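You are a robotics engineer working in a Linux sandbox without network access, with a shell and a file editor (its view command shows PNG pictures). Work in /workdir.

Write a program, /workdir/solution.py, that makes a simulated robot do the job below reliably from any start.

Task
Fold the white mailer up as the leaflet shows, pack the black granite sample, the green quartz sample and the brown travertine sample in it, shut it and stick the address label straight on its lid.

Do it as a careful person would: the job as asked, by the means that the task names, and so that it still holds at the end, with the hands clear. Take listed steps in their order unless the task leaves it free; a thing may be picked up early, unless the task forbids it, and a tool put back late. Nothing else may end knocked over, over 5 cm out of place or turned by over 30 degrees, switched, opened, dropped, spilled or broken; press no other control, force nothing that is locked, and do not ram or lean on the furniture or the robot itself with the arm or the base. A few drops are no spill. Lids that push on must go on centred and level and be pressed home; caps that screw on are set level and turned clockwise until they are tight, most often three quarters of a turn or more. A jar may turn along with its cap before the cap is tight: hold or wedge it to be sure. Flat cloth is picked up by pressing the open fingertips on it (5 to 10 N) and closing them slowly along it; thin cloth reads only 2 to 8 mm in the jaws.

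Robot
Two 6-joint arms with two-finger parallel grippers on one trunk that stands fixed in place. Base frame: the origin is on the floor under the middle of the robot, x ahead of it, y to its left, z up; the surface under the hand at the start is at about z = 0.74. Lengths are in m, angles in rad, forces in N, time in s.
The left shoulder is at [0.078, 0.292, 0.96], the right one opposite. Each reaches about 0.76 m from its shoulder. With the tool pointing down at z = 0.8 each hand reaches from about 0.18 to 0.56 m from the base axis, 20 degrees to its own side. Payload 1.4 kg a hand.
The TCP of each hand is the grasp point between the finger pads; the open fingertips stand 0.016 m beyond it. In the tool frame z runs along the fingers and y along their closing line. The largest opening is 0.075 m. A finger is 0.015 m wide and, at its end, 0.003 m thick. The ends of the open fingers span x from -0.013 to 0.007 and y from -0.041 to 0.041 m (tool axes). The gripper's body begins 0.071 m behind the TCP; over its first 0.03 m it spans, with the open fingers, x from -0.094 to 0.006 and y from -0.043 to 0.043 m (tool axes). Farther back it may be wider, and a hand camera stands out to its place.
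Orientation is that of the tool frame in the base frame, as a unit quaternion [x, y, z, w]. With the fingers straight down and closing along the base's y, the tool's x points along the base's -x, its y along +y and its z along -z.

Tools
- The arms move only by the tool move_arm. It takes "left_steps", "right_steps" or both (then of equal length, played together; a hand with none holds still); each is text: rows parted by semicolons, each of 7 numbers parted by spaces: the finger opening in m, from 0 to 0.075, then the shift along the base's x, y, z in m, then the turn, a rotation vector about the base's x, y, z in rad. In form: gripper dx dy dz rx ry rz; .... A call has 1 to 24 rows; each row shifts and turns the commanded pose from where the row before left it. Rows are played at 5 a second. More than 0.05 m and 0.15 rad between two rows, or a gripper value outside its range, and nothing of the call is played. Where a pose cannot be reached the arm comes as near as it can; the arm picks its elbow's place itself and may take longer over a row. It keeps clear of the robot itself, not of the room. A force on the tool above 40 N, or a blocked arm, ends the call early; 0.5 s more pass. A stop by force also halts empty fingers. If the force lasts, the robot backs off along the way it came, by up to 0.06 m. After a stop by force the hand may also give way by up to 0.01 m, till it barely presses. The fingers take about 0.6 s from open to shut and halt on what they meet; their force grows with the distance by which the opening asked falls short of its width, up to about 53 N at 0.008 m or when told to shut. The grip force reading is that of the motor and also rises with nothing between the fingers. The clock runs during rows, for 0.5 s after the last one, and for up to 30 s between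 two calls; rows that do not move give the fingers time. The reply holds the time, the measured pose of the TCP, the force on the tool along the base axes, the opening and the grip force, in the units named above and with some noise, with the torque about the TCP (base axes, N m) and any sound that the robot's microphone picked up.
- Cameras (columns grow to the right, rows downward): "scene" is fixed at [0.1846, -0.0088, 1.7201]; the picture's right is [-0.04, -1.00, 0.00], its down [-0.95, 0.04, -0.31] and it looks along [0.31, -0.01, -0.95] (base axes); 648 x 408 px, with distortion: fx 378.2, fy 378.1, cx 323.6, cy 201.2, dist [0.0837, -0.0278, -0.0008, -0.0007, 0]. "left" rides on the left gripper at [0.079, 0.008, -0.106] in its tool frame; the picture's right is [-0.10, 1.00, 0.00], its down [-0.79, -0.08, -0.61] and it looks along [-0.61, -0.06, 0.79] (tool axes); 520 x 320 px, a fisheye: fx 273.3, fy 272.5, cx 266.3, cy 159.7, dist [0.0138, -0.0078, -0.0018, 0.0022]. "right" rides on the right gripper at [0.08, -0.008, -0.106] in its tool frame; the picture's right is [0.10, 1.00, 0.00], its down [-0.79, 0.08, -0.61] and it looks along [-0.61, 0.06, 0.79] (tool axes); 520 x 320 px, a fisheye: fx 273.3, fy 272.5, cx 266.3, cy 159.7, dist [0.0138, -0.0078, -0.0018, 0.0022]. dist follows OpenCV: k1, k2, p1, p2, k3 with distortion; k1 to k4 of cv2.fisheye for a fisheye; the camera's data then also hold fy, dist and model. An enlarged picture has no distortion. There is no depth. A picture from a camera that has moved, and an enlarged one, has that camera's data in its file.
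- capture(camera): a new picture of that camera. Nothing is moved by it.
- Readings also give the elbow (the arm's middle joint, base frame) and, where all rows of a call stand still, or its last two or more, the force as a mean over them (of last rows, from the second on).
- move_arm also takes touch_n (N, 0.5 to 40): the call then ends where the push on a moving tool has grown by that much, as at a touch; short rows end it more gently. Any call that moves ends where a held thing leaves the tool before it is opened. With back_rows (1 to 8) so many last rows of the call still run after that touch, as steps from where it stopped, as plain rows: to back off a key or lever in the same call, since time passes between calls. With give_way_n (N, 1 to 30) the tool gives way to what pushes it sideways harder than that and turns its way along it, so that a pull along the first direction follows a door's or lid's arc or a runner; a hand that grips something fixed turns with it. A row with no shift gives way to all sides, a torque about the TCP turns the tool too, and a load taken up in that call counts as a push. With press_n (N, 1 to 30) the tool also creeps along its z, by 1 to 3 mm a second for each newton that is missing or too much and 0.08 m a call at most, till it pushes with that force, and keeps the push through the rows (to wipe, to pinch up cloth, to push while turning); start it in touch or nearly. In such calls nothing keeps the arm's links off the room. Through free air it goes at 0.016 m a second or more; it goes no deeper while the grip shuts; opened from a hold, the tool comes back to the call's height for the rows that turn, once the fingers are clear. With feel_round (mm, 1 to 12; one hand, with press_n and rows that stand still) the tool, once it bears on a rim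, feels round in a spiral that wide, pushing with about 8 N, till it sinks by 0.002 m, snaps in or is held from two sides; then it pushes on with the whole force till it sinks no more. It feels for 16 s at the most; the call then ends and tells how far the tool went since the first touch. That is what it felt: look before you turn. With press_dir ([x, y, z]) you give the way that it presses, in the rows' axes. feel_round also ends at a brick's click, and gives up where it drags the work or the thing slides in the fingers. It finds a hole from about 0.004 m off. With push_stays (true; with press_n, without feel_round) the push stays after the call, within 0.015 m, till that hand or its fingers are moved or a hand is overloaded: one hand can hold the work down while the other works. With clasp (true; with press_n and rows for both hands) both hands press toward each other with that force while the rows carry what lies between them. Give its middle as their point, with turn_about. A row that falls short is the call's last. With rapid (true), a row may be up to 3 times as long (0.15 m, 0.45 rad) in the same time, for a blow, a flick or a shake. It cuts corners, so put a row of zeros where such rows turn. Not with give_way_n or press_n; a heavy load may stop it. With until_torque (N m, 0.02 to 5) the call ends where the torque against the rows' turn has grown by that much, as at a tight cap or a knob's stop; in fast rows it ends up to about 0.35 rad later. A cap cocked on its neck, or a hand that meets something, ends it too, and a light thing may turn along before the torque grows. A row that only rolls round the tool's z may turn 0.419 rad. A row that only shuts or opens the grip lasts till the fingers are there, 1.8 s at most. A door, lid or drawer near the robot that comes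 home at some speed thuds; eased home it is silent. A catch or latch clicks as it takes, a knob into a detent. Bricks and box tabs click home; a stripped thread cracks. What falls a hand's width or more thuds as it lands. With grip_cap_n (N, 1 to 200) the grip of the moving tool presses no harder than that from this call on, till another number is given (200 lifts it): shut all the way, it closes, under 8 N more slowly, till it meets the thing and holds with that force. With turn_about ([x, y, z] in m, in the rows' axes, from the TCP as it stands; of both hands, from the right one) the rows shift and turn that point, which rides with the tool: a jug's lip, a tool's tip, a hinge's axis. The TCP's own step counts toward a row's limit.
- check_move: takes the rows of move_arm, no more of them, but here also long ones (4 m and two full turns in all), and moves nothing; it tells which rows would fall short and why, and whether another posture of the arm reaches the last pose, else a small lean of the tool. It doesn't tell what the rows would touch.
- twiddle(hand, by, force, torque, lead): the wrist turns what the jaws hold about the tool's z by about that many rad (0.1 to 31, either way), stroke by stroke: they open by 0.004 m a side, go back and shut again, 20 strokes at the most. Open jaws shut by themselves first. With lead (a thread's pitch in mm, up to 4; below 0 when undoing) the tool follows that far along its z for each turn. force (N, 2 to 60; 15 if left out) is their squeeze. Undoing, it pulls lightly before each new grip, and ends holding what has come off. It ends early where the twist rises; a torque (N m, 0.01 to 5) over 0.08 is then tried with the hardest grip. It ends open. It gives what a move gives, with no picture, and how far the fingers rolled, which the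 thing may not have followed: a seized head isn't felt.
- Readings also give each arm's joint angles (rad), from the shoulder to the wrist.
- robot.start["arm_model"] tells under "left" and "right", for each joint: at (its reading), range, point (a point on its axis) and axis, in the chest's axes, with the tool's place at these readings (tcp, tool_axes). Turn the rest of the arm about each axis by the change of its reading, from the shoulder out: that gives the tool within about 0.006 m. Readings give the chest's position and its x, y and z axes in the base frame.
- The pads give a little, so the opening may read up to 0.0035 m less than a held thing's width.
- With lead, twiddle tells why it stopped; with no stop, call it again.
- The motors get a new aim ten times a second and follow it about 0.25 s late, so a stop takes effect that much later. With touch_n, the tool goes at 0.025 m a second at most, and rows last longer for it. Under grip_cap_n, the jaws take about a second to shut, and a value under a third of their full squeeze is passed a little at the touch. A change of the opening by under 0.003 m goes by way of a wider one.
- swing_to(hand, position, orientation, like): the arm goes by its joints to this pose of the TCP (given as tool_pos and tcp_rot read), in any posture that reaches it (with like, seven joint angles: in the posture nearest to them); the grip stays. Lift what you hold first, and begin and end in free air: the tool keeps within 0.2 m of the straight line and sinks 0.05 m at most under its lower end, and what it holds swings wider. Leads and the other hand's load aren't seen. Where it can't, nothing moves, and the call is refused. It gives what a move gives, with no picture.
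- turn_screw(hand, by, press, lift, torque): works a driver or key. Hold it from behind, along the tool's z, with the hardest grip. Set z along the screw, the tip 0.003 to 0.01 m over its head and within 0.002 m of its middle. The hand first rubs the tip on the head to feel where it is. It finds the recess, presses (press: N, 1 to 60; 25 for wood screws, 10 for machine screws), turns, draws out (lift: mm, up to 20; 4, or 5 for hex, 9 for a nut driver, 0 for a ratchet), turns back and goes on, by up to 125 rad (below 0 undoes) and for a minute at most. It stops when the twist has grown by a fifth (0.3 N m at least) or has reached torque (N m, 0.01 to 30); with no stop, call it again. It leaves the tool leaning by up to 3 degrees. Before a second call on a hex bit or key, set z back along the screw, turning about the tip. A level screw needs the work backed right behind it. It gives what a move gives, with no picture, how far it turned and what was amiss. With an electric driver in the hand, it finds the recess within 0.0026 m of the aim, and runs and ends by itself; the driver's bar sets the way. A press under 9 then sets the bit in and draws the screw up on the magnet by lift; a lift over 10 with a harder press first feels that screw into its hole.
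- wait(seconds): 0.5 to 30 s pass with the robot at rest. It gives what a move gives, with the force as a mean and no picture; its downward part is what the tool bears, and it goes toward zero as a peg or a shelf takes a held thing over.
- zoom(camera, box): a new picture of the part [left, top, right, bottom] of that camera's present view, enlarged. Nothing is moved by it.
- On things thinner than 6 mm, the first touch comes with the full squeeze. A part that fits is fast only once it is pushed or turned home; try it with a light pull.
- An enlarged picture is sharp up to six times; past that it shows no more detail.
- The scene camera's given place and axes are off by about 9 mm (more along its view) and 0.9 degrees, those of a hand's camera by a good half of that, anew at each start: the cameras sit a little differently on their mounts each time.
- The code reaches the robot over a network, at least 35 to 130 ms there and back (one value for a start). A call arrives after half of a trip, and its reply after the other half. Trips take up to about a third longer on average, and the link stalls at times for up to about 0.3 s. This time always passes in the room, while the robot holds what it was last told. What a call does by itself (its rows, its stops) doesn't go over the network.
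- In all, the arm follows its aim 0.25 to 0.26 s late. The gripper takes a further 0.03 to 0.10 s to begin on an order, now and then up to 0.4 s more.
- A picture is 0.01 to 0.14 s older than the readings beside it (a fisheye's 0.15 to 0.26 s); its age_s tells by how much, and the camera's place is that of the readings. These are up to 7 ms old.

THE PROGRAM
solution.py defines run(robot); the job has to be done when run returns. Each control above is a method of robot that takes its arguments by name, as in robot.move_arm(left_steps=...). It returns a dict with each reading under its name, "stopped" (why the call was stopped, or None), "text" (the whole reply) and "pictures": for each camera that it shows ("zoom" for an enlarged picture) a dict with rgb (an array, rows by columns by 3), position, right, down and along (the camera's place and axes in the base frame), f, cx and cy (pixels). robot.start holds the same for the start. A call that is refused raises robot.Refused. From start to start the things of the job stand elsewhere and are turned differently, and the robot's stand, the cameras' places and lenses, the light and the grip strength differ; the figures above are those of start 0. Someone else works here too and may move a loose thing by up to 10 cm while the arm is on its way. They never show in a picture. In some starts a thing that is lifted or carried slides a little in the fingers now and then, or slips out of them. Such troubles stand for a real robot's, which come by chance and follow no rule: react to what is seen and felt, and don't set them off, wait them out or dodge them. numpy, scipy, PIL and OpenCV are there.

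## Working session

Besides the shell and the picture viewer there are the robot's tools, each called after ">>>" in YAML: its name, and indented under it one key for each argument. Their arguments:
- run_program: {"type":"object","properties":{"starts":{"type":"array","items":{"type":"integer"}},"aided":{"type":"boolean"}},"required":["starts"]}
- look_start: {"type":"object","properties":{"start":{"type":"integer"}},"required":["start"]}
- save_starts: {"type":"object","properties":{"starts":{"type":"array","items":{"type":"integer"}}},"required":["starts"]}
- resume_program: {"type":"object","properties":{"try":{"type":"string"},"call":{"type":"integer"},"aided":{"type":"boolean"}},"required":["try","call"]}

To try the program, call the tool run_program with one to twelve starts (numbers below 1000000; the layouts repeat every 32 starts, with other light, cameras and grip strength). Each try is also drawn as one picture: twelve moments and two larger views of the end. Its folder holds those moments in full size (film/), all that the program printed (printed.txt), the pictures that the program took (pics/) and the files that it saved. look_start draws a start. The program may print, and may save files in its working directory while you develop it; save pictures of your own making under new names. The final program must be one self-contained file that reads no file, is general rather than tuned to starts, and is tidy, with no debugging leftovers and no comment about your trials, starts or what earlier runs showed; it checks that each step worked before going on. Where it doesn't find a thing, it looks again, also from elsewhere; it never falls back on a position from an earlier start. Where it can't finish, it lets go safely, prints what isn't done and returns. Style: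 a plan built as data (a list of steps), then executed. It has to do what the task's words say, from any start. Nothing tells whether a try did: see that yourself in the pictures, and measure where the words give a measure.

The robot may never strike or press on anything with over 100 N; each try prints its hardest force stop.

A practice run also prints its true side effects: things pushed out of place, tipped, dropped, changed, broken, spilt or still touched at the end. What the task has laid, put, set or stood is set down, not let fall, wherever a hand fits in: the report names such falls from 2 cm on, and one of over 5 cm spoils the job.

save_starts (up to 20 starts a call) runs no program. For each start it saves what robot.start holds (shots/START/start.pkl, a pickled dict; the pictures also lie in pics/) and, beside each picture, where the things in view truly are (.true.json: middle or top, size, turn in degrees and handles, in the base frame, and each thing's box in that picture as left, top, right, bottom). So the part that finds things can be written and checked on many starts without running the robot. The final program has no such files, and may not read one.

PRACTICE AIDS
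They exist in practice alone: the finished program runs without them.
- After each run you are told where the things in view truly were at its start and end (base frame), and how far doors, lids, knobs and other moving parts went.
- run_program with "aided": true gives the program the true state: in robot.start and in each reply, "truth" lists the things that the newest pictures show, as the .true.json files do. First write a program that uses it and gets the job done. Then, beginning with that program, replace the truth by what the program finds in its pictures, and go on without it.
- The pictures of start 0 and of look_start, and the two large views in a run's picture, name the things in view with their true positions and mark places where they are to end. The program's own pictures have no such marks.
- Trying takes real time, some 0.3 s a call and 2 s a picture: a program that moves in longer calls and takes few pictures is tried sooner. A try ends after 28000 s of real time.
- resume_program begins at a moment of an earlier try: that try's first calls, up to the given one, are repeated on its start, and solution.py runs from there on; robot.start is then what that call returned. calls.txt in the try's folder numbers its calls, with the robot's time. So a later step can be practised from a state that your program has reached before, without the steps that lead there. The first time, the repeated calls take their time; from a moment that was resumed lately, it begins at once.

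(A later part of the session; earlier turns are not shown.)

```bash
cd /workdir; cat src/c_eyes.py
```

```text
# ---------------------------------------------------------------- pictures

class Picture:
    """A camera's picture, with the pose it came with and the one it is believed to have."""

    def __init__(self, shot, camera="scene"):
        self.shot, self.camera = shot, camera
        self.pose = self.given = np.eye(4)
        self.given[:3] = np.column_stack([shot["right"], shot["down"], shot["along"], 1000 * np.array(shot["position"])])
        self.free = np.pad(np.full(np.array(shot["rgb"].shape[:2]) - 6, 255, np.uint8), 3)
        self.rgb = cv2.GaussianBlur(shot["rgb"].astype(np.float32), (0, 0), 0.7)
        logs = np.log(self.rgb + 12)
        self.layers = np.dstack([logs[..., 2] - logs[..., 0], logs[..., 2], self.rgb.max(2)])
        bright = self.rgb[..., 2] >= np.percentile(self.rgb[..., 2], 88)
        self.white = min(np.median(self.layers[bright][:, 0]), -0.05)

    def pixels(self, points):
        """Where points appear."""
        shot, P = self.shot, apply(inverse(self.pose), points)
        k = np.r_[shot.get("dist", []), np.zeros(5)]
        if shot.get("model") == "fisheye":
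            off = np.hypot(P[..., :1], P[..., 1:2]) + 1e-9
            angle = np.minimum(np.arctan2(off, P[..., 2:]), 1.4)
            xy = P[..., :2] / off * angle * np.polyval([*k[3::-1], 1], angle ** 2)
        else:
            xy = P[..., :2] / np.maximum(P[..., 2:], 1)
            square = np.minimum((xy ** 2).sum(-1, keepdims=True), 2)
            xy = xy * (np.polyval([k[4], k[1], k[0], 1], square) + 2 * xy @ k[[3, 2], None]) + square * k[[3, 2]]
        return xy * (shot["f"], shot.get("fy", shot["f"])) + (shot["cx"], shot["cy"])

    def blot(self, balls, radii):
        """Marks what balls hide."""
        depths = apply(inverse(self.pose), balls)[:, 2]
        distances = np.linalg.norm(balls - self.pose[:3, 3], axis=1)
        for pixel, radius, depth, distance in zip(self.pixels(balls), radii, depths, distances):
            if depth > radius + 15:
                cv2.circle(self.free, tuple(int(c) for c in pixel), int(self.shot["f"] * radius / distance), 0, -1)

    def shows(self, pixels):
        return self.sample(self.free, pixels) > 200

    def sample(self, image, pixels):
        spots = np.clip(pixels, -9, 9999).astype(np.float32).reshape(len(pixels), -1, 2)
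        values = cv2.remap(image, spots, None, cv2.INTER_LINEAR, borderMode=cv2.BORDER_REPLICATE)
        return values.reshape(pixels.shape[:-1] + image.shape[2:])

    def edges_near(self, pixels, normals, reach, plain):
        """For each pixel the offsets along its normal and the strengths of the likeliest edges of a white face.

        A `plain` edge leads to something darker or more coloured, any other to more white card.
        """
        span = int(min(reach.max(), 60)) + 3
        offsets = np.arange(-span, span + 1.0)
        lines = pixels[:, None] + offsets[:, None] * normals[:, None]
        along = normals[:, None, ::-1] * (1, -1)
        tint, light, top = np.moveaxis(np.mean([self.sample(self.layers, lines + t * along) for t in (-3, -1, 1, 3)], 0), -1, 0)
        drop = lambda values: np.roll(values, 1, 1) - np.roll(values, -1, 1)
        white = np.clip((np.roll(tint, 2, 1) - self.white + 0.32) / 0.12, 0, 1) * (np.roll(top, 2, 1) > 70)
        step = np.where(plain[:, None], np.maximum(drop(tint) / 0.1, 0) + np.maximum(drop(light) / 0.4, 0), np.abs(drop(light)) / 0.2)
        before, after = np.roll(step, 1, 1), np.roll(step, -1, 1)
        peaks = (step >= before) & (step > after) & (np.abs(offsets) <= np.minimum(reach, span - 3)[:, None])
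        beside_black = np.minimum(np.roll(top, -3, 1), np.roll(top, -6, 1)) < 60
        strength = peaks * white * step ** 2 / (0.25 + step ** 2) * np.where(beside_black, 0.3, 1) * self.shows(lines)
        best = np.argsort(-strength, 1)[:, :5]
        exact = offsets + (after - before) / np.maximum(2 * (2 * step - before - after), 1e-6)
        return np.take_along_axis(exact, best, 1), np.take_along_axis(strength, best, 1)


def match(gains, offsets, strengths, noise, start, tries):
    """The unknowns (a priori standard normal) that lay most model edges on edges found, and each edge's weight."""
    spread = np.linalg.norm(gains, axis=1)
    z = start + np.random.default_rng(0).normal(size=(tries, len(start))) * np.linspace(0, 1.2, tries)[:, None]
    for share in (0.6, 0.4, 0.3, 0.2, 0.12, 0.07, 0.04, 0.02, 0, 0):
        width = noise + share * np.minimum(spread, np.abs(offsets).max() / 3)
        likely = strengths * np.exp(-0.5 * ((offsets - ((z - start) @ gains.T)[..., None]) / width[:, None]) ** 2)
        total = likely.sum(-1) + 1e-9
        weights = total / (total + 0.15) / (width ** 2 * 8)
        aims = (likely * offsets).sum(-1) / total + gains @ start
        weighted = gains.T * weights[:, None]
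        z = np.linalg.solve(weighted @ gains + np.eye(len(start)), weighted @ aims[..., None])[..., 0]
    best = np.argmax(np.log(1 + total / 0.15).sum(1) / 8 - (z ** 2).sum(1) / 2)
    return z[best], weights[best], total[best]


def rim_of(name):
    """Points on a panel's rim, the way out at each, and the crease that it lies on, if any."""
    outline = np.array(PANELS[name][3], float)
    points = along_outline(outline, 4)
    sides = np.roll(points, -1, 0) - points
    points, out = points + sides / 2, np.cross(sides, UP) / np.linalg.norm(sides, axis=1)[:, None]
    creases = np.full(len(points), "", object)
    for other, (parent, _, _, around) in PANELS.items():
        if name == parent or other == PANELS[name][0]:
            creases[inside(around, points + out, 0)] = other if name == parent else name
    u, v = np.abs(points[:, :2]).T
    plain = ~((name == "front") & (u < 12) & (v > 125)) & ~((u > 236) & (v > 17) & (v < 39))
    return points[plain], out[plain], creases[plain]


RIMS = {name: rim_of(name) for name in PANELS}


def card_before(panels, eye, points):
    """How far before each point the line of sight first meets a panel; -inf where it meets none."""
    first = np.full(len(points), -np.inf)
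    for name, T in panels.items():
        a, b = apply(inverse(T), eye), apply(inverse(T), points)
        share = a[2] / (a[2] - b[:, 2] + 1e-9)
        hit = (share > 0) & inside(PANELS[name][3], a + share[:, None] * (b - a))
        first = np.where(hit, np.maximum(first, (1 - share) * np.linalg.norm(b - a, axis=1)), first)
    return first


def mailer_edges(box, eye):
    """The edges of the faces that can be seen: points, directions, ways out, whether plain, and panel names."""
    panels = {name: box.panel(name) for name in PANELS}
    found = []
    for name, (points, out, creases) in RIMS.items():
        T = panels[name]
        sight = apply(inverse(T), eye) - points
        sight /= np.linalg.norm(sight, axis=1)[:, None]
        face = np.sign(sight[0, 2])
        keep = (np.abs(sight[:, 2]) > 0.06) & np.array([not crease or box.angles[crease] > 35 for crease in creases])
        cut = (creases == "") & ((sight * out).sum(1) > 0.25)
        found.append((apply(T, points + face * UP * CARD / 2)[keep], (np.cross(UP, out) @ T[:3, :3].T)[keep], (out @ T[:3, :3].T)[keep],
                      cut[keep], ((creases != "") & (face > 0))[keep], np.full(keep.sum(), name, object)))
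    points, ways, out, cut, hollow, names = (np.concatenate(part) for part in zip(*found))
    across = np.cross(points - eye, ways)
    across *= (np.sign((across * out).sum(1)) / np.linalg.norm(across, axis=1))[:, None]
    beyond = card_before(panels, eye, points + 5 * across)
    seen = (card_before(panels, eye, points) < 3) & (beyond < 10) & ~(hollow & np.isfinite(beyond))
    plain = cut | ~np.isfinite(beyond)
    seen &= plain | (np.abs(beyond) > 4)
    return points[seen], ways[seen], across[seen], plain[seen], names[seen]


class TopView:
    """A picture laid out on a level plane, with x down the rows and y along them."""

    def __init__(self, picture, middle, reach, grain):
        self.middle, self.grain, self.eye = np.array(middle, float), grain, picture.pose[:3, 3]
        self.half = int(reach / grain)
        self.points = self.middle + grain * np.mgrid[-self.half:self.half + 1, -self.half:self.half + 1, :1].transpose(1, 2, 3, 0)[:, :, 0]
        pixels = picture.pixels(self.points)
        self.known = picture.shows(pixels)
        self.rgb = picture.sample(picture.rgb, pixels)
        tint, _, self.light = np.moveaxis(picture.sample(picture.layers, pixels), -1, 0)
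        self.white = np.clip((tint - picture.white + 0.22) / 0.08, -1, 1) * (self.light > 85) - (self.light <= 85)

    def cover(self, shapes, rim=0):
        """What convex shapes hide, with a rim round it."""
        mask = np.zeros(self.known.shape, np.uint8)
        for points in shapes:
            rays = points - self.eye
            spots = (self.eye + rays * (self.middle[2] - self.eye[2]) / rays[:, 2:] - self.middle) / self.grain + self.half
            cv2.fillConvexPoly(mask, cv2.convexHull(np.round(16 * spots[:, 1::-1]).astype(np.int32)), 1, shift=4)
        return cv2.distanceTransform(1 - mask, cv2.DIST_L2, 5) * self.grain <= rim if rim else mask > 0

    def pattern(self, shapes, rim):
        """Positive on the shapes and negative round them."""
        within = self.cover(shapes)
        around = self.cover(shapes, rim) & ~within
        return within / within.sum() - around / around.sum()

    def find(self, fields, patterns, yaws, height):
        """The level pose at which the patterns, made for a pose, agree best with the fields, and how well."""
        best = (None, -np.inf)
        for yaw in yaws:
            pose, score = lying(*self.middle[:2], yaw, height), 0
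            for field, pattern in zip(fields, patterns(pose)):
                size = np.abs(np.argwhere(pattern) - self.half).max()
                kernel = pattern[self.half - size:self.half + size + 1, self.half - size:self.half + size + 1]
                score += cv2.filter2D((field * self.known).astype(np.float32), -1, kernel, borderType=cv2.BORDER_CONSTANT)
            if score.max() > best[1]:
                best = (lying(*self.points.reshape(-1, 3)[score.argmax(), :2], yaw, height), score.max())
        return best


# ---------------------------------------------------------------- knowing where things are

UNKNOWNS = {"pose": slice(0, 6), "creases": slice(6, 22), "scene": slice(22, 28), L: slice(28, 46), R: slice(46, 64)}
ARM_DOUBT = [4, 4, 7, 0.6, 0.6, 0.6] + [0.7, 0.8, 1, 2, 2, 2] + [7, 5, 2.5, 0.3, 0.7, 0.3]
FIRST_DOUBT = np.r_[15, 15, 0.1, 0.03, 0.03, 4, np.full(16, 0.1), 7, 7, 10, 0.8, 0.8, 0.8, ARM_DOUBT, ARM_DOUBT]
FINGERTIP = np.array([3.7, 1.6, 0])


class Eyes:
    """A Kalman filter for the mailer's pose and creases and the errors of cameras and arms, fed with edges."""

    def __init__(self, robot, arms):
        self.robot, self.arms = robot, arms
        self.box = Mailer(lying(430, 0, -90))
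        self.errors = np.zeros(len(FIRST_DOUBT))
        self.doubt = np.diag(FIRST_DOUBT ** 2)
        self.mount = {hand: inverse(arms.pose(hand)) @ Picture(robot.start["pictures"][hand]).given for hand in SIDE}
        self.whole = Picture(robot.start["pictures"]["scene"])
        self.changed = {}
        self.clutter = []

    def camera_pose(self, picture, errors):
        own = errors[UNKNOWNS[picture.camera]]
        if picture.camera == "scene":
            return nudge(own, picture.given[:3, 3]) @ picture.given
        mount = self.mount[picture.camera]
        return truly(picture.camera, picture.given @ inverse(mount), own[6:]) @ mount @ nudge(own[:6])

    def take(self, camera="scene", around=None):
        """A new picture, from the scene camera enlarged round some points if they are given."""
        if around is None:
            picture = Picture(self.robot.capture(camera=camera)["pictures"][camera], camera)
        else:
            self.whole.pose = self.camera_pose(self.whole, self.errors)
            pixels, size = self.whole.pixels(around), np.array(self.whole.rgb.shape[1::-1])
            low = np.clip(pixels.min(0) - 16, 0, size - 40)
            high = np.clip(pixels.max(0) + 16, low + 39, size - 1)
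            picture = Picture(self.robot.zoom(camera="scene", box=[int(c) for c in (*low, *high)])["pictures"]["zoom"])
        picture.pose = self.camera_pose(picture, self.errors)
        for hand in SIDE:
            picture.blot(self.arms.balls(hand), RADII * (0.8 if hand == camera else 1.1))
        return picture

    def _edges(self, picture, box):
        """The mailer's edges in view: points, pixels, normals, pixels moved per mm, whether plain, and panel names."""
        points, ways, across, plain, names = mailer_edges(box, picture.pose[:3, 3])
        pixels = picture.pixels(points)
        normals = (picture.pixels(points + 0.1 * ways) - pixels)[:, ::-1] * (1, -1)
        normals /= np.linalg.norm(normals, axis=1)[:, None] + 1e-12
        scale = ((picture.pixels(points + 0.1 * across) - pixels) * normals).sum(1, keepdims=True) / 0.1
        seen = picture.shows(pixels)
        return [part[seen] for part in (points, pixels, normals * np.sign(scale), np.abs(scale) * across, plain, names)]

    def _gains(self, picture, box, errors, points, slopes, names):
        """How far each edge moves in the picture with each of the unknowns."""
        def turning(axis, about):
            return (np.cross(np.radians(axis), points - about) * slopes).sum(1)

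        gains = np.zeros((len(points), len(errors)))
        gains[:, :3] = slopes @ box.pose[:3, :3]
        gains[:, 3:6] = np.transpose([turning(axis, box.pose[:3, 3]) for axis in box.pose[:3, :3].T])
        for i, crease in enumerate(CREASES, 6):
            _, at, out, _ = PANELS[crease]
            moved = np.isin(names, [name for name in PANELS if hangs_on(name, crease)])
            gains[:, i] = moved * turning(box.panel(crease)[:3, :3] @ (out[1], -out[0], 0), box.point(crease, *at))
        here = self.camera_pose(picture, errors)
        for i in np.arange(len(errors))[UNKNOWNS[picture.camera]]:
            step = between(here, self.camera_pose(picture, errors + 0.01 * np.eye(len(errors))[i])) / 0.01
            gains[:, i] = -slopes @ step[:3] - turning(step[3:], here[:3, 3])
        return gains

    def _fit(self, pictures):
        """The mailer, errors and doubt that the pictures lead to, and the share of the edges that they bear out."""
        count = len(self.errors)
        root = np.linalg.cholesky(self.doubt + 1e-9 * np.eye(count))
        z = np.zeros(count + 6 * len(pictures))

        def state():
            change = root @ z[:count]
            angles = {name: self.box.angles[name] + more for name, more in zip(CREASES, change[UNKNOWNS["creases"]])}
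            return Mailer(self.box.pose @ nudge(change[:6]), angles), self.errors + change

        for tries, reach in ((48, 2.5), (16, 1), (1, 0.3), (1, 0.1)):
            box, errors = state()
            rows = []
            for k, picture in enumerate(pictures):
                own = slice(count + 6 * k, count + 6 * k + 6)
                shake = np.repeat((0.3, 0.01) if picture.camera == "scene" else (0.8, 0.2), 3)
                pose = self.camera_pose(picture, errors)
                picture.pose = nudge(z[own] * shake, pose[:3, 3]) @ pose
                points, pixels, normals, slopes, plain, names = self._edges(picture, box)
                if len(points) >= 20:
                    gains = np.zeros((len(points), len(z)))
                    gains[:, :count] = self._gains(picture, box, errors, points, slopes, names) @ root
                    gains[:, own] = -np.c_[slopes, np.cross(points - pose[:3, 3], np.radians(slopes))] * shake
                    found = picture.edges_near(pixels, normals, 4 + reach * np.linalg.norm(gains, axis=1), plain)
                    rows.append((gains, *found, np.hypot(0.7, 0.5 * np.linalg.norm(slopes, axis=1)), plain))
            if not rows:
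                return self.box, self.errors, self.doubt, 0.0
            gains, offsets, strengths, noise, plain = (np.concatenate(part) for part in zip(*rows))
            _, sizes, basis = np.linalg.svd(gains, full_matrices=False)
            basis = basis[sizes > 0.05]
            found, weights, agreement = match(gains @ basis.T, offsets, strengths, noise, basis @ z, tries)
            z = found @ basis
        left = np.linalg.inv((gains.T * weights) @ gains + np.eye(len(z)))[:count, :count]
        return *state(), root @ left @ root.T, np.sum(agreement[plain] > 0.3) / (plain.sum() + 8)

    def _likeness(self, pictures, box, crease):
        """How well the pictures bear out the panels that hang on a crease."""
        total = 0
        for picture in pictures:
            _, pixels, normals, slopes, plain, names = self._edges(picture, box)
            own = np.isin(names, [name for name in PANELS if hangs_on(name, crease)])
            if own.any():
                width = 1 + 1.3 * np.linalg.norm(slopes[own], axis=1)
                offsets, strengths = picture.edges_near(pixels[own], normals[own], 3 * width, plain[own])
                likely = (strengths * np.exp(-0.5 * (offsets / width[:, None]) ** 2)).max(1)
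                total += np.sum((likely - 0.3) * np.where(plain[own], 1, 0.3))
        return total

    def _accept(self, box, errors, doubt):
        self.box, self.errors, self.doubt = box, errors, doubt
        for hand in SIDE:
            self.arms.correct(hand, errors[UNKNOWNS[hand]][6:])

    def _forget(self, index, spread):
        self.doubt[index], self.doubt[:, index] = 0, 0
        self.doubt[index, index] = np.square(spread)

    def expect(self, angles, spread=10):
        """Notes creases that have been worked on, with the angles that they should have now."""
        self.box = self.box.bent(angles)
        for crease in angles:
            self._forget(6 + CREASES.index(crease), spread)
        self.changed.update(angles)

    def expect_pose(self, pose, slide, twist, tilt=0.2):
        self.box = self.box.at(pose)
        self._forget(np.arange(6), (slide, slide, 1.5 * tilt, tilt, tilt, twist))

    def spread(self, crease):
        return np.sqrt(np.diag(self.doubt)[6 + CREASES.index(crease)])

    def learn(self, pictures):
        """Takes in pictures of a mailer that has not moved; False if they do not show it."""
        *state, support = self._fit(pictures)
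        if support > 0.55:
            self._accept(*state)
        return support > 0.55

    def search(self, yaws):
        """Looks for the mailer all over the table."""
        view = TopView(self.take(), (500, 0, TABLE + CARD), 480, 4)
        pose, _ = view.find([view.white], lambda at: [view.pattern(self.box.at(at).faces(), 30)], yaws, TABLE + CARD / 2)
        self.expect_pose(pose, 15, 4)

    def look(self, *hands, slide=6, tilt=0.2, carried=False):
        """Finds the mailer again, by the scene camera and the cameras of these hands; None if they do not show it."""
        pose = self.box.pose if carried else lying(*self.box.pose[:2, 3], yaw_of(self.box.pose))
        self.expect_pose(pose, slide, slide / 2, tilt)
        self.doubt[6:22, 6:22] += 2.5 ** 2 * np.eye(16)
        for again in (False, True):
            if again:
                self.search(yaw_of(pose) + np.arange(-45, 46, 5))
            pictures = [self.take(around=self.box.points())] + [self.take(hand) for hand in hands]
            for crease in sorted(self.changed, key=CREASES.index):
                box = self._fit(pictures)[0]
                angles = np.arange(-12.0, 124, 3)
                scores = [self._likeness(pictures, box.bent({crease: angle}), crease) for angle in angles]
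                best = np.argmax(scores - np.minimum(np.abs(angles - self.changed[crease]) / 10, 4))
                self.box = self.box.bent({crease: angles[best]})
            if self.learn(pictures):
                self.changed = {}
                return self.box
            if carried:
                break
        self.expect_pose(pose, slide, slide / 2, tilt)
        return None

    def learn_fingertips(self, hand, pictures):
        """Sets a hand's camera right by where its open fingertips are in pictures with changing backgrounds."""
        picture, light = pictures[0], np.max([picture.layers[..., 2] for picture in pictures], 0)
        own = np.arange(UNKNOWNS[hand].start, UNKNOWNS[hand].start + 6)

        def pixel(tip, errors):
            picture.pose = self.mount[hand] @ nudge(errors)
            return picture.pixels(tip)

        for side in (-1, 1):
            tip = (FINGERTIP + (0, WIDE / 2, 0)) * (1, side, 1)
            guess = pixel(tip, self.errors[own])
            spots = guess + np.mgrid[-16:16:0.25, -16:16:0.25].T
            dark = picture.sample(light, spots) < 150
            if dark[:8].any() or not dark[-8:].any():
                continue
            top = np.argmax(dark.any(1))
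            found = np.array([spots[top:top + 6][dark[top:top + 6]][:, 0].mean(), spots[top, 0, 1]])
            gains = np.zeros((2, len(self.errors)))
            gains[:, own] = np.transpose([pixel(tip, self.errors[own] + 0.01 * e) - guess for e in np.eye(6)]) / 0.01
            trust = self.doubt @ gains.T @ np.linalg.inv(gains @ self.doubt @ gains.T + 0.7 ** 2 * np.eye(2))
            change = trust @ (found - guess)
            self._accept(self.box.at(self.box.pose @ nudge(change[:6])), self.errors + change, self.doubt - trust @ gains @ self.doubt)
```

```bash
cd /workdir; cat src/d_things.py src/e_ways.py; cat dev/n.py dev/aid.py dev/gather.py dev/cal4.py; cat solution.py; cat lg.sh
```

```text
# ---------------------------------------------------------------- the other things on the table

STONES = ("black granite sample", "green quartz sample", "brown travertine sample")
STONE, FEEDER, LABEL = (45, 60, 16), (68, 101, 60), (56, 80, 0)
FEEDER_BEHIND = 36


def corners(T, size):
    return apply(T, [(u, v, z) for u, v in rectangle(*size[:2]) for z in (0, size[2])])


class Table:
    """The table's extent and what stands on it: the leaflet, the feeder with its label and the samples."""

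    def __init__(self, eyes):
        self.eyes = eyes
        self.stones = {}
        picture = eyes.take()
        view = TopView(picture, (550, 0, TABLE), 560, 3)
        orange = (view.rgb[..., 0] - view.rgb[..., 2]) * view.known
        middle = np.abs(view.points - view.middle).max(-1) < 280
        wood = ndimage.binary_opening(orange > 0.65 * np.percentile(orange[middle], 96), iterations=2)
        rows, columns = (np.flatnonzero(wood.sum(axis) > 25)[[0, -1]] for axis in (1, 0))
        self.low, self.high = view.points[rows, columns, :2]
        self.wood = np.median(self._colour(view.rgb[wood]), 0)
        white = (view.white > 0) & view.known & ~view.cover(eyes.box.faces(), 20) & (view.points[..., 0] > self.high[0] - 330)
        parts, count = ndimage.label(ndimage.binary_opening(ndimage.binary_closing(white, iterations=2), iterations=4))
        board = view.points[parts == 1 + np.argmax(np.bincount(parts.ravel(), minlength=2)[1:])] if count else np.array([(self.high[0], 0, TABLE)])
        foot = np.unique(np.round(board[board[:, 0] < board[:, 0].min() + 70] / 14), axis=0) * 14
        self.leaflet = np.vstack([foot + (z / 5, 0, z) for z in np.arange(0, 260, 20)])
        self.label = self.find_label(picture)
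        self.feeder = None if self.label is None else self.label @ shift(0, FEEDER_BEHIND, -FEEDER[2])

    @staticmethod
    def _colour(rgb):
        red, green, blue = np.moveaxis(np.log(rgb + 12), -1, 0)
        return np.stack([(green - red) / 0.16, (blue - red) / 0.3, red / 0.7], -1)

    def room(self, points):
        """How far points lie within the table's edges."""
        return np.minimum(points[..., :2] - self.low, self.high - points[..., :2]).min(-1)

    def points(self, without=()):
        stones = [block_points(pose, STONE) for name, pose in self.stones.items() if name not in without]
        feeder = [] if self.feeder is None else [block_points(self.feeder, FEEDER)]
        label = [] if self.label is None or "label" in without else [block_points(self.label, LABEL)]
        return np.vstack([self.leaflet, *stones, *feeder, *label])

    def find_label(self, picture=None):
        """The pose of the label on its feeder, with y toward the feeder's far end."""
        def shapes(pose):
            return [corners(pose, LABEL)], [corners(pose @ shift(0, FEEDER_BEHIND, 0), (*FEEDER[:2], 0))]

        def patterns(pose):
            label, feeder = (view.cover(shape) for shape in shapes(pose))
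            return view.pattern(shapes(pose)[0], 8), (feeder & ~label) / (feeder & ~label).sum()

        height = TABLE + FEEDER[2]
        view = TopView(picture or self.eyes.take(), (550, 0, height), 480, 3)
        on_table = self.room(view.points) > -40
        pose, score = view.find([view.white * on_table, (view.light < 105) & on_table], patterns, np.arange(0, 360, 8), height)
        if score < 1.5:
            return None
        view = TopView(self.eyes.take(around=corners(pose, (110, 130, 0))), pose[:3, 3], 75, 0.6)

        def rims(pose):
            label = view.cover(shapes(pose)[0])
            within = label & ~view.cover([corners(pose, (LABEL[0] - 5, LABEL[1] - 5, 0))])
            around = view.cover(shapes(pose)[0], 4) & ~label
            return [within / within.sum() - around / around.sum()]

        return view.find([view.white], rims, yaw_of(pose) + np.arange(-9, 10), height)[0]

    def _strange(self, view):
        """Positive where the table does not look like wood, and zero where something else hides it."""
        strange = np.clip(np.linalg.norm(self._colour(view.rgb) - self.wood, axis=-1) * 2 - 1.7, -1, 1)
        others = self.eyes.box.faces() + [self.leaflet] + ([] if self.feeder is None else [corners(self.feeder, FEEDER)])
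        others += [] if self.label is None else [corners(self.label, LABEL)]
        return strange * (self.room(view.points) > 2) * ~view.cover(others, 4)

    def _stone_near(self, picture, pose, reach, grain):
        """The pose of the sample near a pose, how clear it is, and its colour."""
        view = TopView(picture, (*pose[:2, 3], TABLE + STONE[2]), reach, grain)
        pose, score = view.find([self._strange(view)], lambda at: [view.pattern([corners(at, STONE)], 9)], np.arange(0, 180, 3), TABLE)
        return pose, score, np.median(self._colour(view.rgb[view.cover([corners(pose, STONE)])]) - self.wood, 0)

    def find_stones(self, wanted):
        """Looks all over the table for these samples; True if each was found."""
        picture = self.eyes.take()
        view = TopView(picture, (500, 0, TABLE + STONE[2]), 480, 3)
        parts, count = ndimage.label(ndimage.binary_opening((self._strange(view) > 0) & view.known, iterations=4))
        found = [self._stone_near(picture, shift(view.points[parts == i + 1].mean(0)), 62, 1.2) for i in range(min(count, 12))]
        found = [one for i, one in enumerate(found) if all(np.linalg.norm(one[0] - other[0]) > 30 for other in found[:i])]
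        found = sorted((one for one in found if one[1] > 0.9), key=lambda one: -one[1])[:len(wanted)]
        marks = {STONES[1]: lambda one: 2 * one[2][0] - one[2][1], STONES[2]: lambda one: -one[2][1], STONES[0]: lambda one: one[2][1]}
        if len(found) < len(wanted):
            return False
        for name in (name for name in marks if name in wanted):
            self.stones[name] = found.pop(np.argmax([marks[name](one) for one in found]))[0]
        return True

    def see_stone(self, name, camera):
        """Looks closely at where a sample should be; True if it is there, or nearly."""
        pose = self.stones[name]
        picture = self.eyes.take(camera, corners(pose, (120, 130, 16)) if camera == "scene" else None)
        pose, score, _ = self._stone_near(picture, pose, 62, 1)
        if score > 0.9:
            self.stones[name] = pose
        return score > 0.9


# ---------------------------------------------------------------- the hands' ways
# Each is given for the right hand on a mailer at the origin; `placed` carries it over to either hand.

FLAT = Mailer(np.eye(4))
CHAIN = ("outer", "top", "inner")
CHAIN_END = 237.3
SCOOP_GAP = 60


def facing(box, hand):
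    """The mailer at the origin, mirrored for the left hand, so that the hand's own side is the right one."""
    def other_side(name):
        first = name.split()[0]
        return name.replace(first, OTHER[first]) if hand == L and first in SIDE else name

    return Mailer(np.eye(4), {other_side(name): angle for name, angle in box.angles.items()})


def placed(box, hand, poses):
    return box.pose @ sided(hand, np.array(poses))


def sliding(x, keys, rows):
    """The row for x, between rows that hold at the keys."""
    return [np.interp(x, keys, column) for column in zip(*rows)]


def scoop(inward, height, lean=12, skew=-4, swing=10, corner=-6):
    """The outer finger at the end of the flat side chain: it drags the edge up, then wriggles under it."""
    return (shift(CHAIN_END - inward, 0, height - CARD / 2) @ turn(EY, lean) @ turn(UP, swing) @ turn(EX, skew)
            @ frame((0, 0, 0), -UP, -EX) @ shift(-corner, SCOOP_GAP / 2, 0))


SCOOP_UP = [scoop(20, -1), scoop(23, 30)]
SCOOP_UNDER = [scoop(23, 30, 12, 30, 10), scoop(23, 30, 12, 30, -10), scoop(23, 30, 25, 0, -10, 6), scoop(23, 29, 45, 0, 0, 6)]
SCOOP_GRIP = [scoop(25, 26, 64, 0, 0, 6), scoop(45, 18, 64, 0, 0, 6)]


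def chain_grip(bend=1.0):
    return FLAT.bent({"right outer": 8 * bend, "right top": 9 * bend, "right inner": 9 * bend}).grip("right inner", 194, 0, 180, 1)


def chain_push(angle):
    """The outer finger behind the side chain as it stands at an angle."""
    lean, = sliding(angle, (30, 60, 102), [(50,), (40,), (10,)])
    at = (86 + 118 * np.cos(np.radians(angle)), 0, 118 * np.sin(np.radians(angle)))
    return tool(at, lean, -min(25, angle / 3), 0) @ shift(0, SCOOP_GAP / 2, 0)


EAR_LEANS = {"front": ((32, -12, -60), (25, 0, -60), (22, 18, -60)), "back": ((45, 0, -20), (38, -12, -40), (30, -25, -60))}


def ear_push(box, end, angle, behind=5):
    """A fingertip low on the back of an ear, whose wall gives a little while the ear is pushed."""
    ear, wall = "right %s ear" % end, box.angles[end]
    given = min(wall + 12, max(wall, 93))
    bent = box.bent({ear: angle, end: np.interp(angle, (0, 20, 60, 100), (wall, given, given, wall))})
    low, high = (bent.point(ear, 120, v if end == "back" else -v, -behind) for v in (57, 100))
    return tool(low + (high - low) * max((14 - low[2]) / (high[2] - low[2]), 0.2), *sliding(angle, (0, 75, 150), EAR_LEANS[end]))


def brace(wall, u=83, rise=0):
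    """The jaws round both ears of a side, with the palm's edge on the front one."""
    at = FLAT.bent({"front": wall, "right front ear": 90}).point("right front ear", 92, -125.5)
    return tool((u, at[1], at[2] + rise), 0, -45, 0) @ shift(-6, 0, 84)


def ear_grip(wall, ear=94):
    at = FLAT.bent({"back": wall, "right back ear": ear}).point("right back ear", 106, 101)
    return tool(at, 0, max(-50, -50 + (92 - wall) * 0.9), 0)


def ears_spread(angle):
    """The fingers pushing both ears in like swinging doors, and their gap."""
    sine, cosine = np.sin(np.radians(angle - 90)), np.cos(np.radians(angle - 90))
    return tool((80 - 40 * sine + 7 * cosine, 0, 42), 42, -10, 90), np.clip(2 * (54 - 40 * cosine - 6 * sine), 28, WIDE)


def roll(u, height, lean, gap=WIDE):
    """The inner finger on the side chain, which it lays over the ears and curls down inside."""
    return tool((u, -5, height), lean, -25, 0) @ shift(0, -gap / 2, 0)


ROLL_OVER = [roll(200, 85, 30), roll(125, 122, 25), roll(88, 132, 20), roll(55, 125, 20), roll(33, 106, 20), roll(22, 80, 20)]
CURL_GAPS = (75, 58, 44, 32, 24)
ROLL_DOWN = [roll(78 + 57 * np.cos(np.radians(angle)), 79 + 57 * np.sin(np.radians(angle)), lean, gap)
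             for angle, lean, gap in zip((200, 220, 235, 248, 254), (12, 5, 0, 0, 0), CURL_GAPS)]
SIDE_SQUEEZE, SIDE_SEAT = tool((80, -5, 25), 0, -25, 0), tool((80, 6, 25), 0, -32, 0)


def stone_grip(height):
    return tool((0, -3, height), 0, -30, 0)


def flap_grip(box, angle):
    return box.bent({"lid": 0, "flap": angle}).grip("flap", 42, 268, 215, 1)


def wing_grip(box, wing, lid, slant):
    return box.bent({"right wing": wing, "lid": lid}).grip("right wing", 116.3, 204.5, 180 + slant, 1)


def lid_push(box, lid, behind=6):
    at = box.bent({"lid": lid}).point("lid", 0, np.interp(lid, (40, 62), (214.5, 202.5)), -behind)
    return tool(at, 45, -12, 0)


def flap_push(box, lid, flap, along, tilt):
    """The fingers' flank on the flap's end, `along` from their tips; below zero, the tips that far up the flap."""
    at = box.bent({"lid": lid, "flap": flap}).point("flap", 2, 301 + min(along, 0), -2)
    slope = np.radians(45 + tilt)
    return tool(at - max(along, 0) * np.array([0, np.cos(slope), np.sin(slope)]), 10, -tilt, 0) @ shift(6, 0, 0)


FLAP_FOLD = ((38, 50, 22, 5), (38, 66, 20, 5), (38, 80, 15, 5), (38, 95, 8, 12), (39, 107, 0, 23), (40, 118, -5, 36))
SHOEHORN = tool((2, -37, 91), 14, -50, 0) @ shift(6, 0, 0)
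import sys,glob,pickle,json,time
for _f in sorted(glob.glob('/workdir/src/[a-y]_*.py')): exec(compile(open(_f).read(),_f,'exec'))
np.set_printoptions(precision=1,suppress=True,linewidth=200)
_s=open('/workdir/dev/aid.py').read(); _s=_s[_s.index('NAMES='):].replace('def posed','def _posed')
exec(_s)
BOXED={'front':85,'back':88,'right front ear':90,'right back ear':90,'left front ear':90,'left back ear':90,'right outer':90,'right top':88,'right inner':92,'left outer':90,'left top':93,'left inner':86}
def down(x,y,z): return frame((x,y,z),-UP,EY)
import sys; sys.path.insert(0,'/workdir/dev')
from plan import *
exec(open('/workdir/dev/b_old.py').read())
NAMES={'front wall':'front','back wall':'back','lid':'lid'}
for s_ in SIDE: NAMES.update({s_+' outer wall':s_+' outer',s_+' wall top':s_+' top',s_+' inner wall':s_+' inner',s_+' front ear':s_+' front ear',s_+' back ear':s_+' back ear',s_+' lid wing':s_+' wing'})
MID={'base':(0,0),'front':(0,-91.3),'back':(0,91.3),'lid':(0,181),'flap':(0,266)}
for s_,k_ in SIDE.items(): MID.update({s_+' outer':(k_*121,0),s_+' top':(k_*161.8,0),s_+' inner':(k_*202,0),s_+' front ear':(k_*104,-90.2),s_+' back ear':(k_*104,90.2),s_+' wing':(k_*99.3,181)})
def pname(n):
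    n=n.replace('white mailer ','')
    return NAMES.get(n,'flap' if 'flap' in n else None)
import warnings; warnings.simplefilter('ignore')
class Truth:
    def __init__(s): s.M=None; s.things={}
    def __call__(s,reply):
        T={t['name']:t for t in reply.get('truth',[])}; s.things.update(T); s.seen=set()
        m=T.get('white mailer')
        if s.M is None: s.M=Mailer(lying(*(1000*np.array(m['centre'][:2])),m['yaw']))
        A=dict(s.M.angles); obs=[]
        for n,t in T.items():
            k=pname(n)
            if k and 'now' in t: A[k]=t['now']; obs.append((k,t)); s.seen.add(k)
        M0=Mailer(np.eye(4),A); P=[];Q=[]
        def known(k): return k=='base' or (k in s.seen and known(PANELS[k][0]))
        for k,t in obs:
            if known(k): P.append(M0.point(k,*MID[k])); Q.append(np.array(t['centre'])*1000+[0,0,0.3])
        if m and 'lid' not in s.seen and False: P.append(np.zeros(3)); Q.append(np.array(m['centre'])*1000)
        if len(P)>=3:
            P=np.array(P);Q=np.array(Q); r=Rotation.align_vectors(Q-Q.mean(0),P-P.mean(0))[0].as_matrix()
            X=np.eye(4); X[:3,:3]=r; X[:3,3]=Q.mean(0)-r@P.mean(0); s.err=np.abs(apply(X,P)-Q).max()
        else: X=s.M.pose; s.err=-1
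        if m and m['centre'][2]<0.7435:
            fl=[t for k,t in obs if PANELS[k][0]=='base' and 'axis' in t]; yaw=m['yaw']
            X0=lying(*(1000*np.array(m['centre'][:2])),yaw)
            if len(P)>=3:
                a_=P[:,:2]-P[:,:2].mean(0); b_=Q[:,:2]-Q[:,:2].mean(0); y2=np.degrees(np.arctan2((a_[:,0]*b_[:,1]-a_[:,1]*b_[:,0]).sum(),(a_*b_).sum()))
                if abs(wrap(y2-yaw))<1: X0=lying(*(1000*np.array(m['centre'][:2])),y2)
            X=X0
        s.M=Mailer(X,A); return s.M
def euler(T): return Rotation.from_matrix(T[:3,:3]).as_euler('ZXY',degrees=True)
def posed(x,y,z,yaw,pitch=0,roll=0): return shift(x,y,z)@turn(UP,yaw)@turn(EX,pitch)@turn(EY,roll)
def sh(n): return ''.join(w[0] for w in n.split()).upper() if ' ' in n else n
def f1(v,n=0): return '('+' '.join('%.*f'%(n,x) for x in v)+')'
class Dev:
    def __init__(s,robot):
        sys.stdout=open('log.txt','w',buffering=1); s.a=Arms(robot); s.T=Truth(); s.r=robot
        if 'truth' in robot.start: s.T(robot.start)
    def M(s): return s.T(s.a.reply)
    def box(s,tag=''):
        M=s.M(); snd=[l for l in s.a.reply['text'].split('\n') if 'sound' in l or 'click' in l or 'thud' in l]
        print('  ',tag,'t=%.0f'%s.a.reply.get('time_s',0),f1(M.pose[:3,3]),f1(euler(M.pose)),'e%.0f'%s.T.err,' '.join('%s=%.0f%s'%(sh(k),v,'' if k in s.T.seen else '?') for k,v in sorted(M.angles.items()) if abs(v)>0.7),*snd)
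    def hand(s,h,tag='',M=None):
        a=s.a; P=a.pose(h); D=P@inverse(a.aim[h])
        print(tag,h[0].upper(),f1(P[:3,3]),'d',f1(P[:3,3]-a.aim[h][:3,3]),f1(rotvec(D)),'F',f1(a.force(h)),'g%.1f'%a.opening(h))
    def inhand(s,h,name):
        X=inverse(s.M().panel(name))@s.a.pose(h)
        print('   ',h,'in',name,f1(X[:3,3]),'z',f1(X[:3,2],2),'y',f1(X[:3,1],2))

def guarded(f):
    def run(robot):
        D=Dev(robot)
        try: f(D)
        except Exception as e:
            print('TROUBLE',repr(e)); print(*[l[:300] for l in D.a.reply['text'].split('\n') if 'reach' in l or 'joint angles' in l],sep='\n'); D.hand(L); D.hand(R); D.box('end')
            import traceback; print(''.join(traceback.format_tb(e.__traceback__)[1:3])[-600:])
    return run
import sys; sys.path.insert(0,'/workdir/dev')
from n import *
MOUNT={L:(79,8,-122),R:(80,-8,-122)}
def gather(D,n=12):
    a=D.a; rng=np.random.default_rng(int(abs(a.pose(L)[0,3]*100))); out=[]
    things=np.array([[2000.,0,0]])
    def keep(tag,r): out.append(dict(tag=tag,pic=list(r['pictures'].values())[0],read={k:v for k,v in a.reply.items() if k not in('pictures','text')}))
    for h in SIDE: a.travel(h,down(290,-SIDE[h]*400,920),things,75)
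    r=D.r.capture(camera='scene'); keep('scene',r); M=D.T(r)
    p=r['pictures']['scene']; C=np.array([p['right'],p['down'],p['along']]); Q=(M.points()-1000*np.array(p['position']))@C.T; q=Q[:,:2]/Q[:,2:]*p['f']+[p['cx'],p['cy']]
    keep('zoom',D.r.zoom(camera='scene',box=[int(x) for x in (*np.maximum(q.min(0)-20,0),*np.minimum(q.max(0)+20,(647,407)))]))
    things=np.vstack([M.points()+(0,0,30),block_points(lying(850,0,0,740),(200,700,300))]); B=lying(*M.pose[:2,3],-90)
    for h in SIDE:
        k=0
        while k<n:
            T=B@sided(h,tool((rng.uniform(-60,160),rng.uniform(-100,120),rng.uniform(90,190)),rng.uniform(-10,65),rng.uniform(-65,15),rng.uniform(-80,110)))
            q,sp=joints_for(h,T)
            if sp<6 or Room(things).clearance(balls_at(h,q,75)).min()<15: continue
            P=apply(inverse(T),M.points())-MOUNT[h]; P/=np.linalg.norm(P,axis=1)[:,None]
            if np.mean((P@[-0.61,0,0.79]>0.6)&(np.abs(P@[-0.79,0,-0.61]+0.1)<0.4))<0.35: continue
            try: a.travel(h,T,things,75)
            except Trouble as e: print(e); continue
            keep(h,D.r.capture(camera=h)); k+=1
        a.travel(h,down(290,-SIDE[h]*400,920),things,75)
    pickle.dump(dict(M=M.pose,shots=out,things=D.T.things),open('data.pkl','wb'))
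import sys; sys.path.insert(0,'/workdir/dev')
from n import *
from cal import draw
class Replay:
    def __init__(s,k,d): s.start=pickle.load(open(f'/workdir/shots/{k}/start.pkl','rb')); s.d=d; s.cur=None
    def capture(s,camera): return {'pictures':{camera:(s.d['shots'][0] if camera=='scene' else s.cur)['pic']}}
    def zoom(s,camera,box): return {'pictures':{'zoom':s.d['shots'][1]['pic']}}
def rd(r,h):
    H=shift(1000*np.array(r[h+'_tool_pos'])); H[:3,:3]=Rotation.from_quat(r[h+'_tcp_rot']).as_matrix(); return H@shift(0,0,TIP)
res=pickle.load(open('/tmp/cal.pkl','rb'))
if __name__=='__main__':
  N=int(sys.argv[1])
  for k in (0,2,7):
    d=pickle.load(open(f'/workdir/runs/085_start{k}/data.pkl','rb')); r=Replay(k,d); a=Arms(r); e=Eyes(r,a); a.reply=d['shots'][0]['read']; t0=time.time()
    e.search(np.arange(0,360,5)); print(k,'search',f1(between(d['M'],e.box.pose)),'%.1fs'%(time.time()-t0)); print(e.learn([e.take(around=e.box.points())]),f1(between(d['M'],e.box.pose),1))
    for h in SIDE:
        pics=[]; shots=[s for s in d['shots'] if s['tag']==h]
        for s in shots[:N]:
            r.cur=s; a.reply=s['read']; p=e.take(h); pics.append(p); t0=time.time(); print('%.2f'%e._fit([p])[3],end=' '); t1=time.time()-t0; e.learn([p])
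        b=e.errors.copy(); e.learn_fingertips(h,pics); print('%.2fs'%t1,f1(e.errors[UNKNOWNS[h]],1),'tips changed',f1((e.errors-b)[UNKNOWNS[h]][:6],1))
    G=d['M']@inverse(e.box.pose); print('  gauge',f1(between(d['M'],e.box.pose),1))
    for h in SIDE:
        shots=[s for s in d['shots'] if s['tag']==h]; out=[]
        for s,x in list(zip(shots,[x for x in res if x['s']==k and x['h']==h]))[N if N<12 else 0:]:
            p=Picture(s['pic'],h); true=nudge(x['x'],x['H'][:3,3])@x['T0']; est=G@e.camera_pose(p,e.errors); tip=inverse(e.mount[h]); out.append(between(true@tip,est@tip))
        print('  ',h,'rms',f1(np.sqrt((np.array(out)**2).mean(0)),1))
import sys; sys.path.insert(0,'/workdir/dev')
from gather import *
run=guarded(gather)
#!/bin/bash
# prints the newest log, leaving out the angles named as arguments
R=$(ls -d /workdir/runs/* | tail -1); P='s/ e[01] / /'
for k in "$@"; do P="$P; s/ $k=-\?[0-9]*?\?//"; done
sed "$P" $R/log.txt | cut -c1-220; echo $R; date
```

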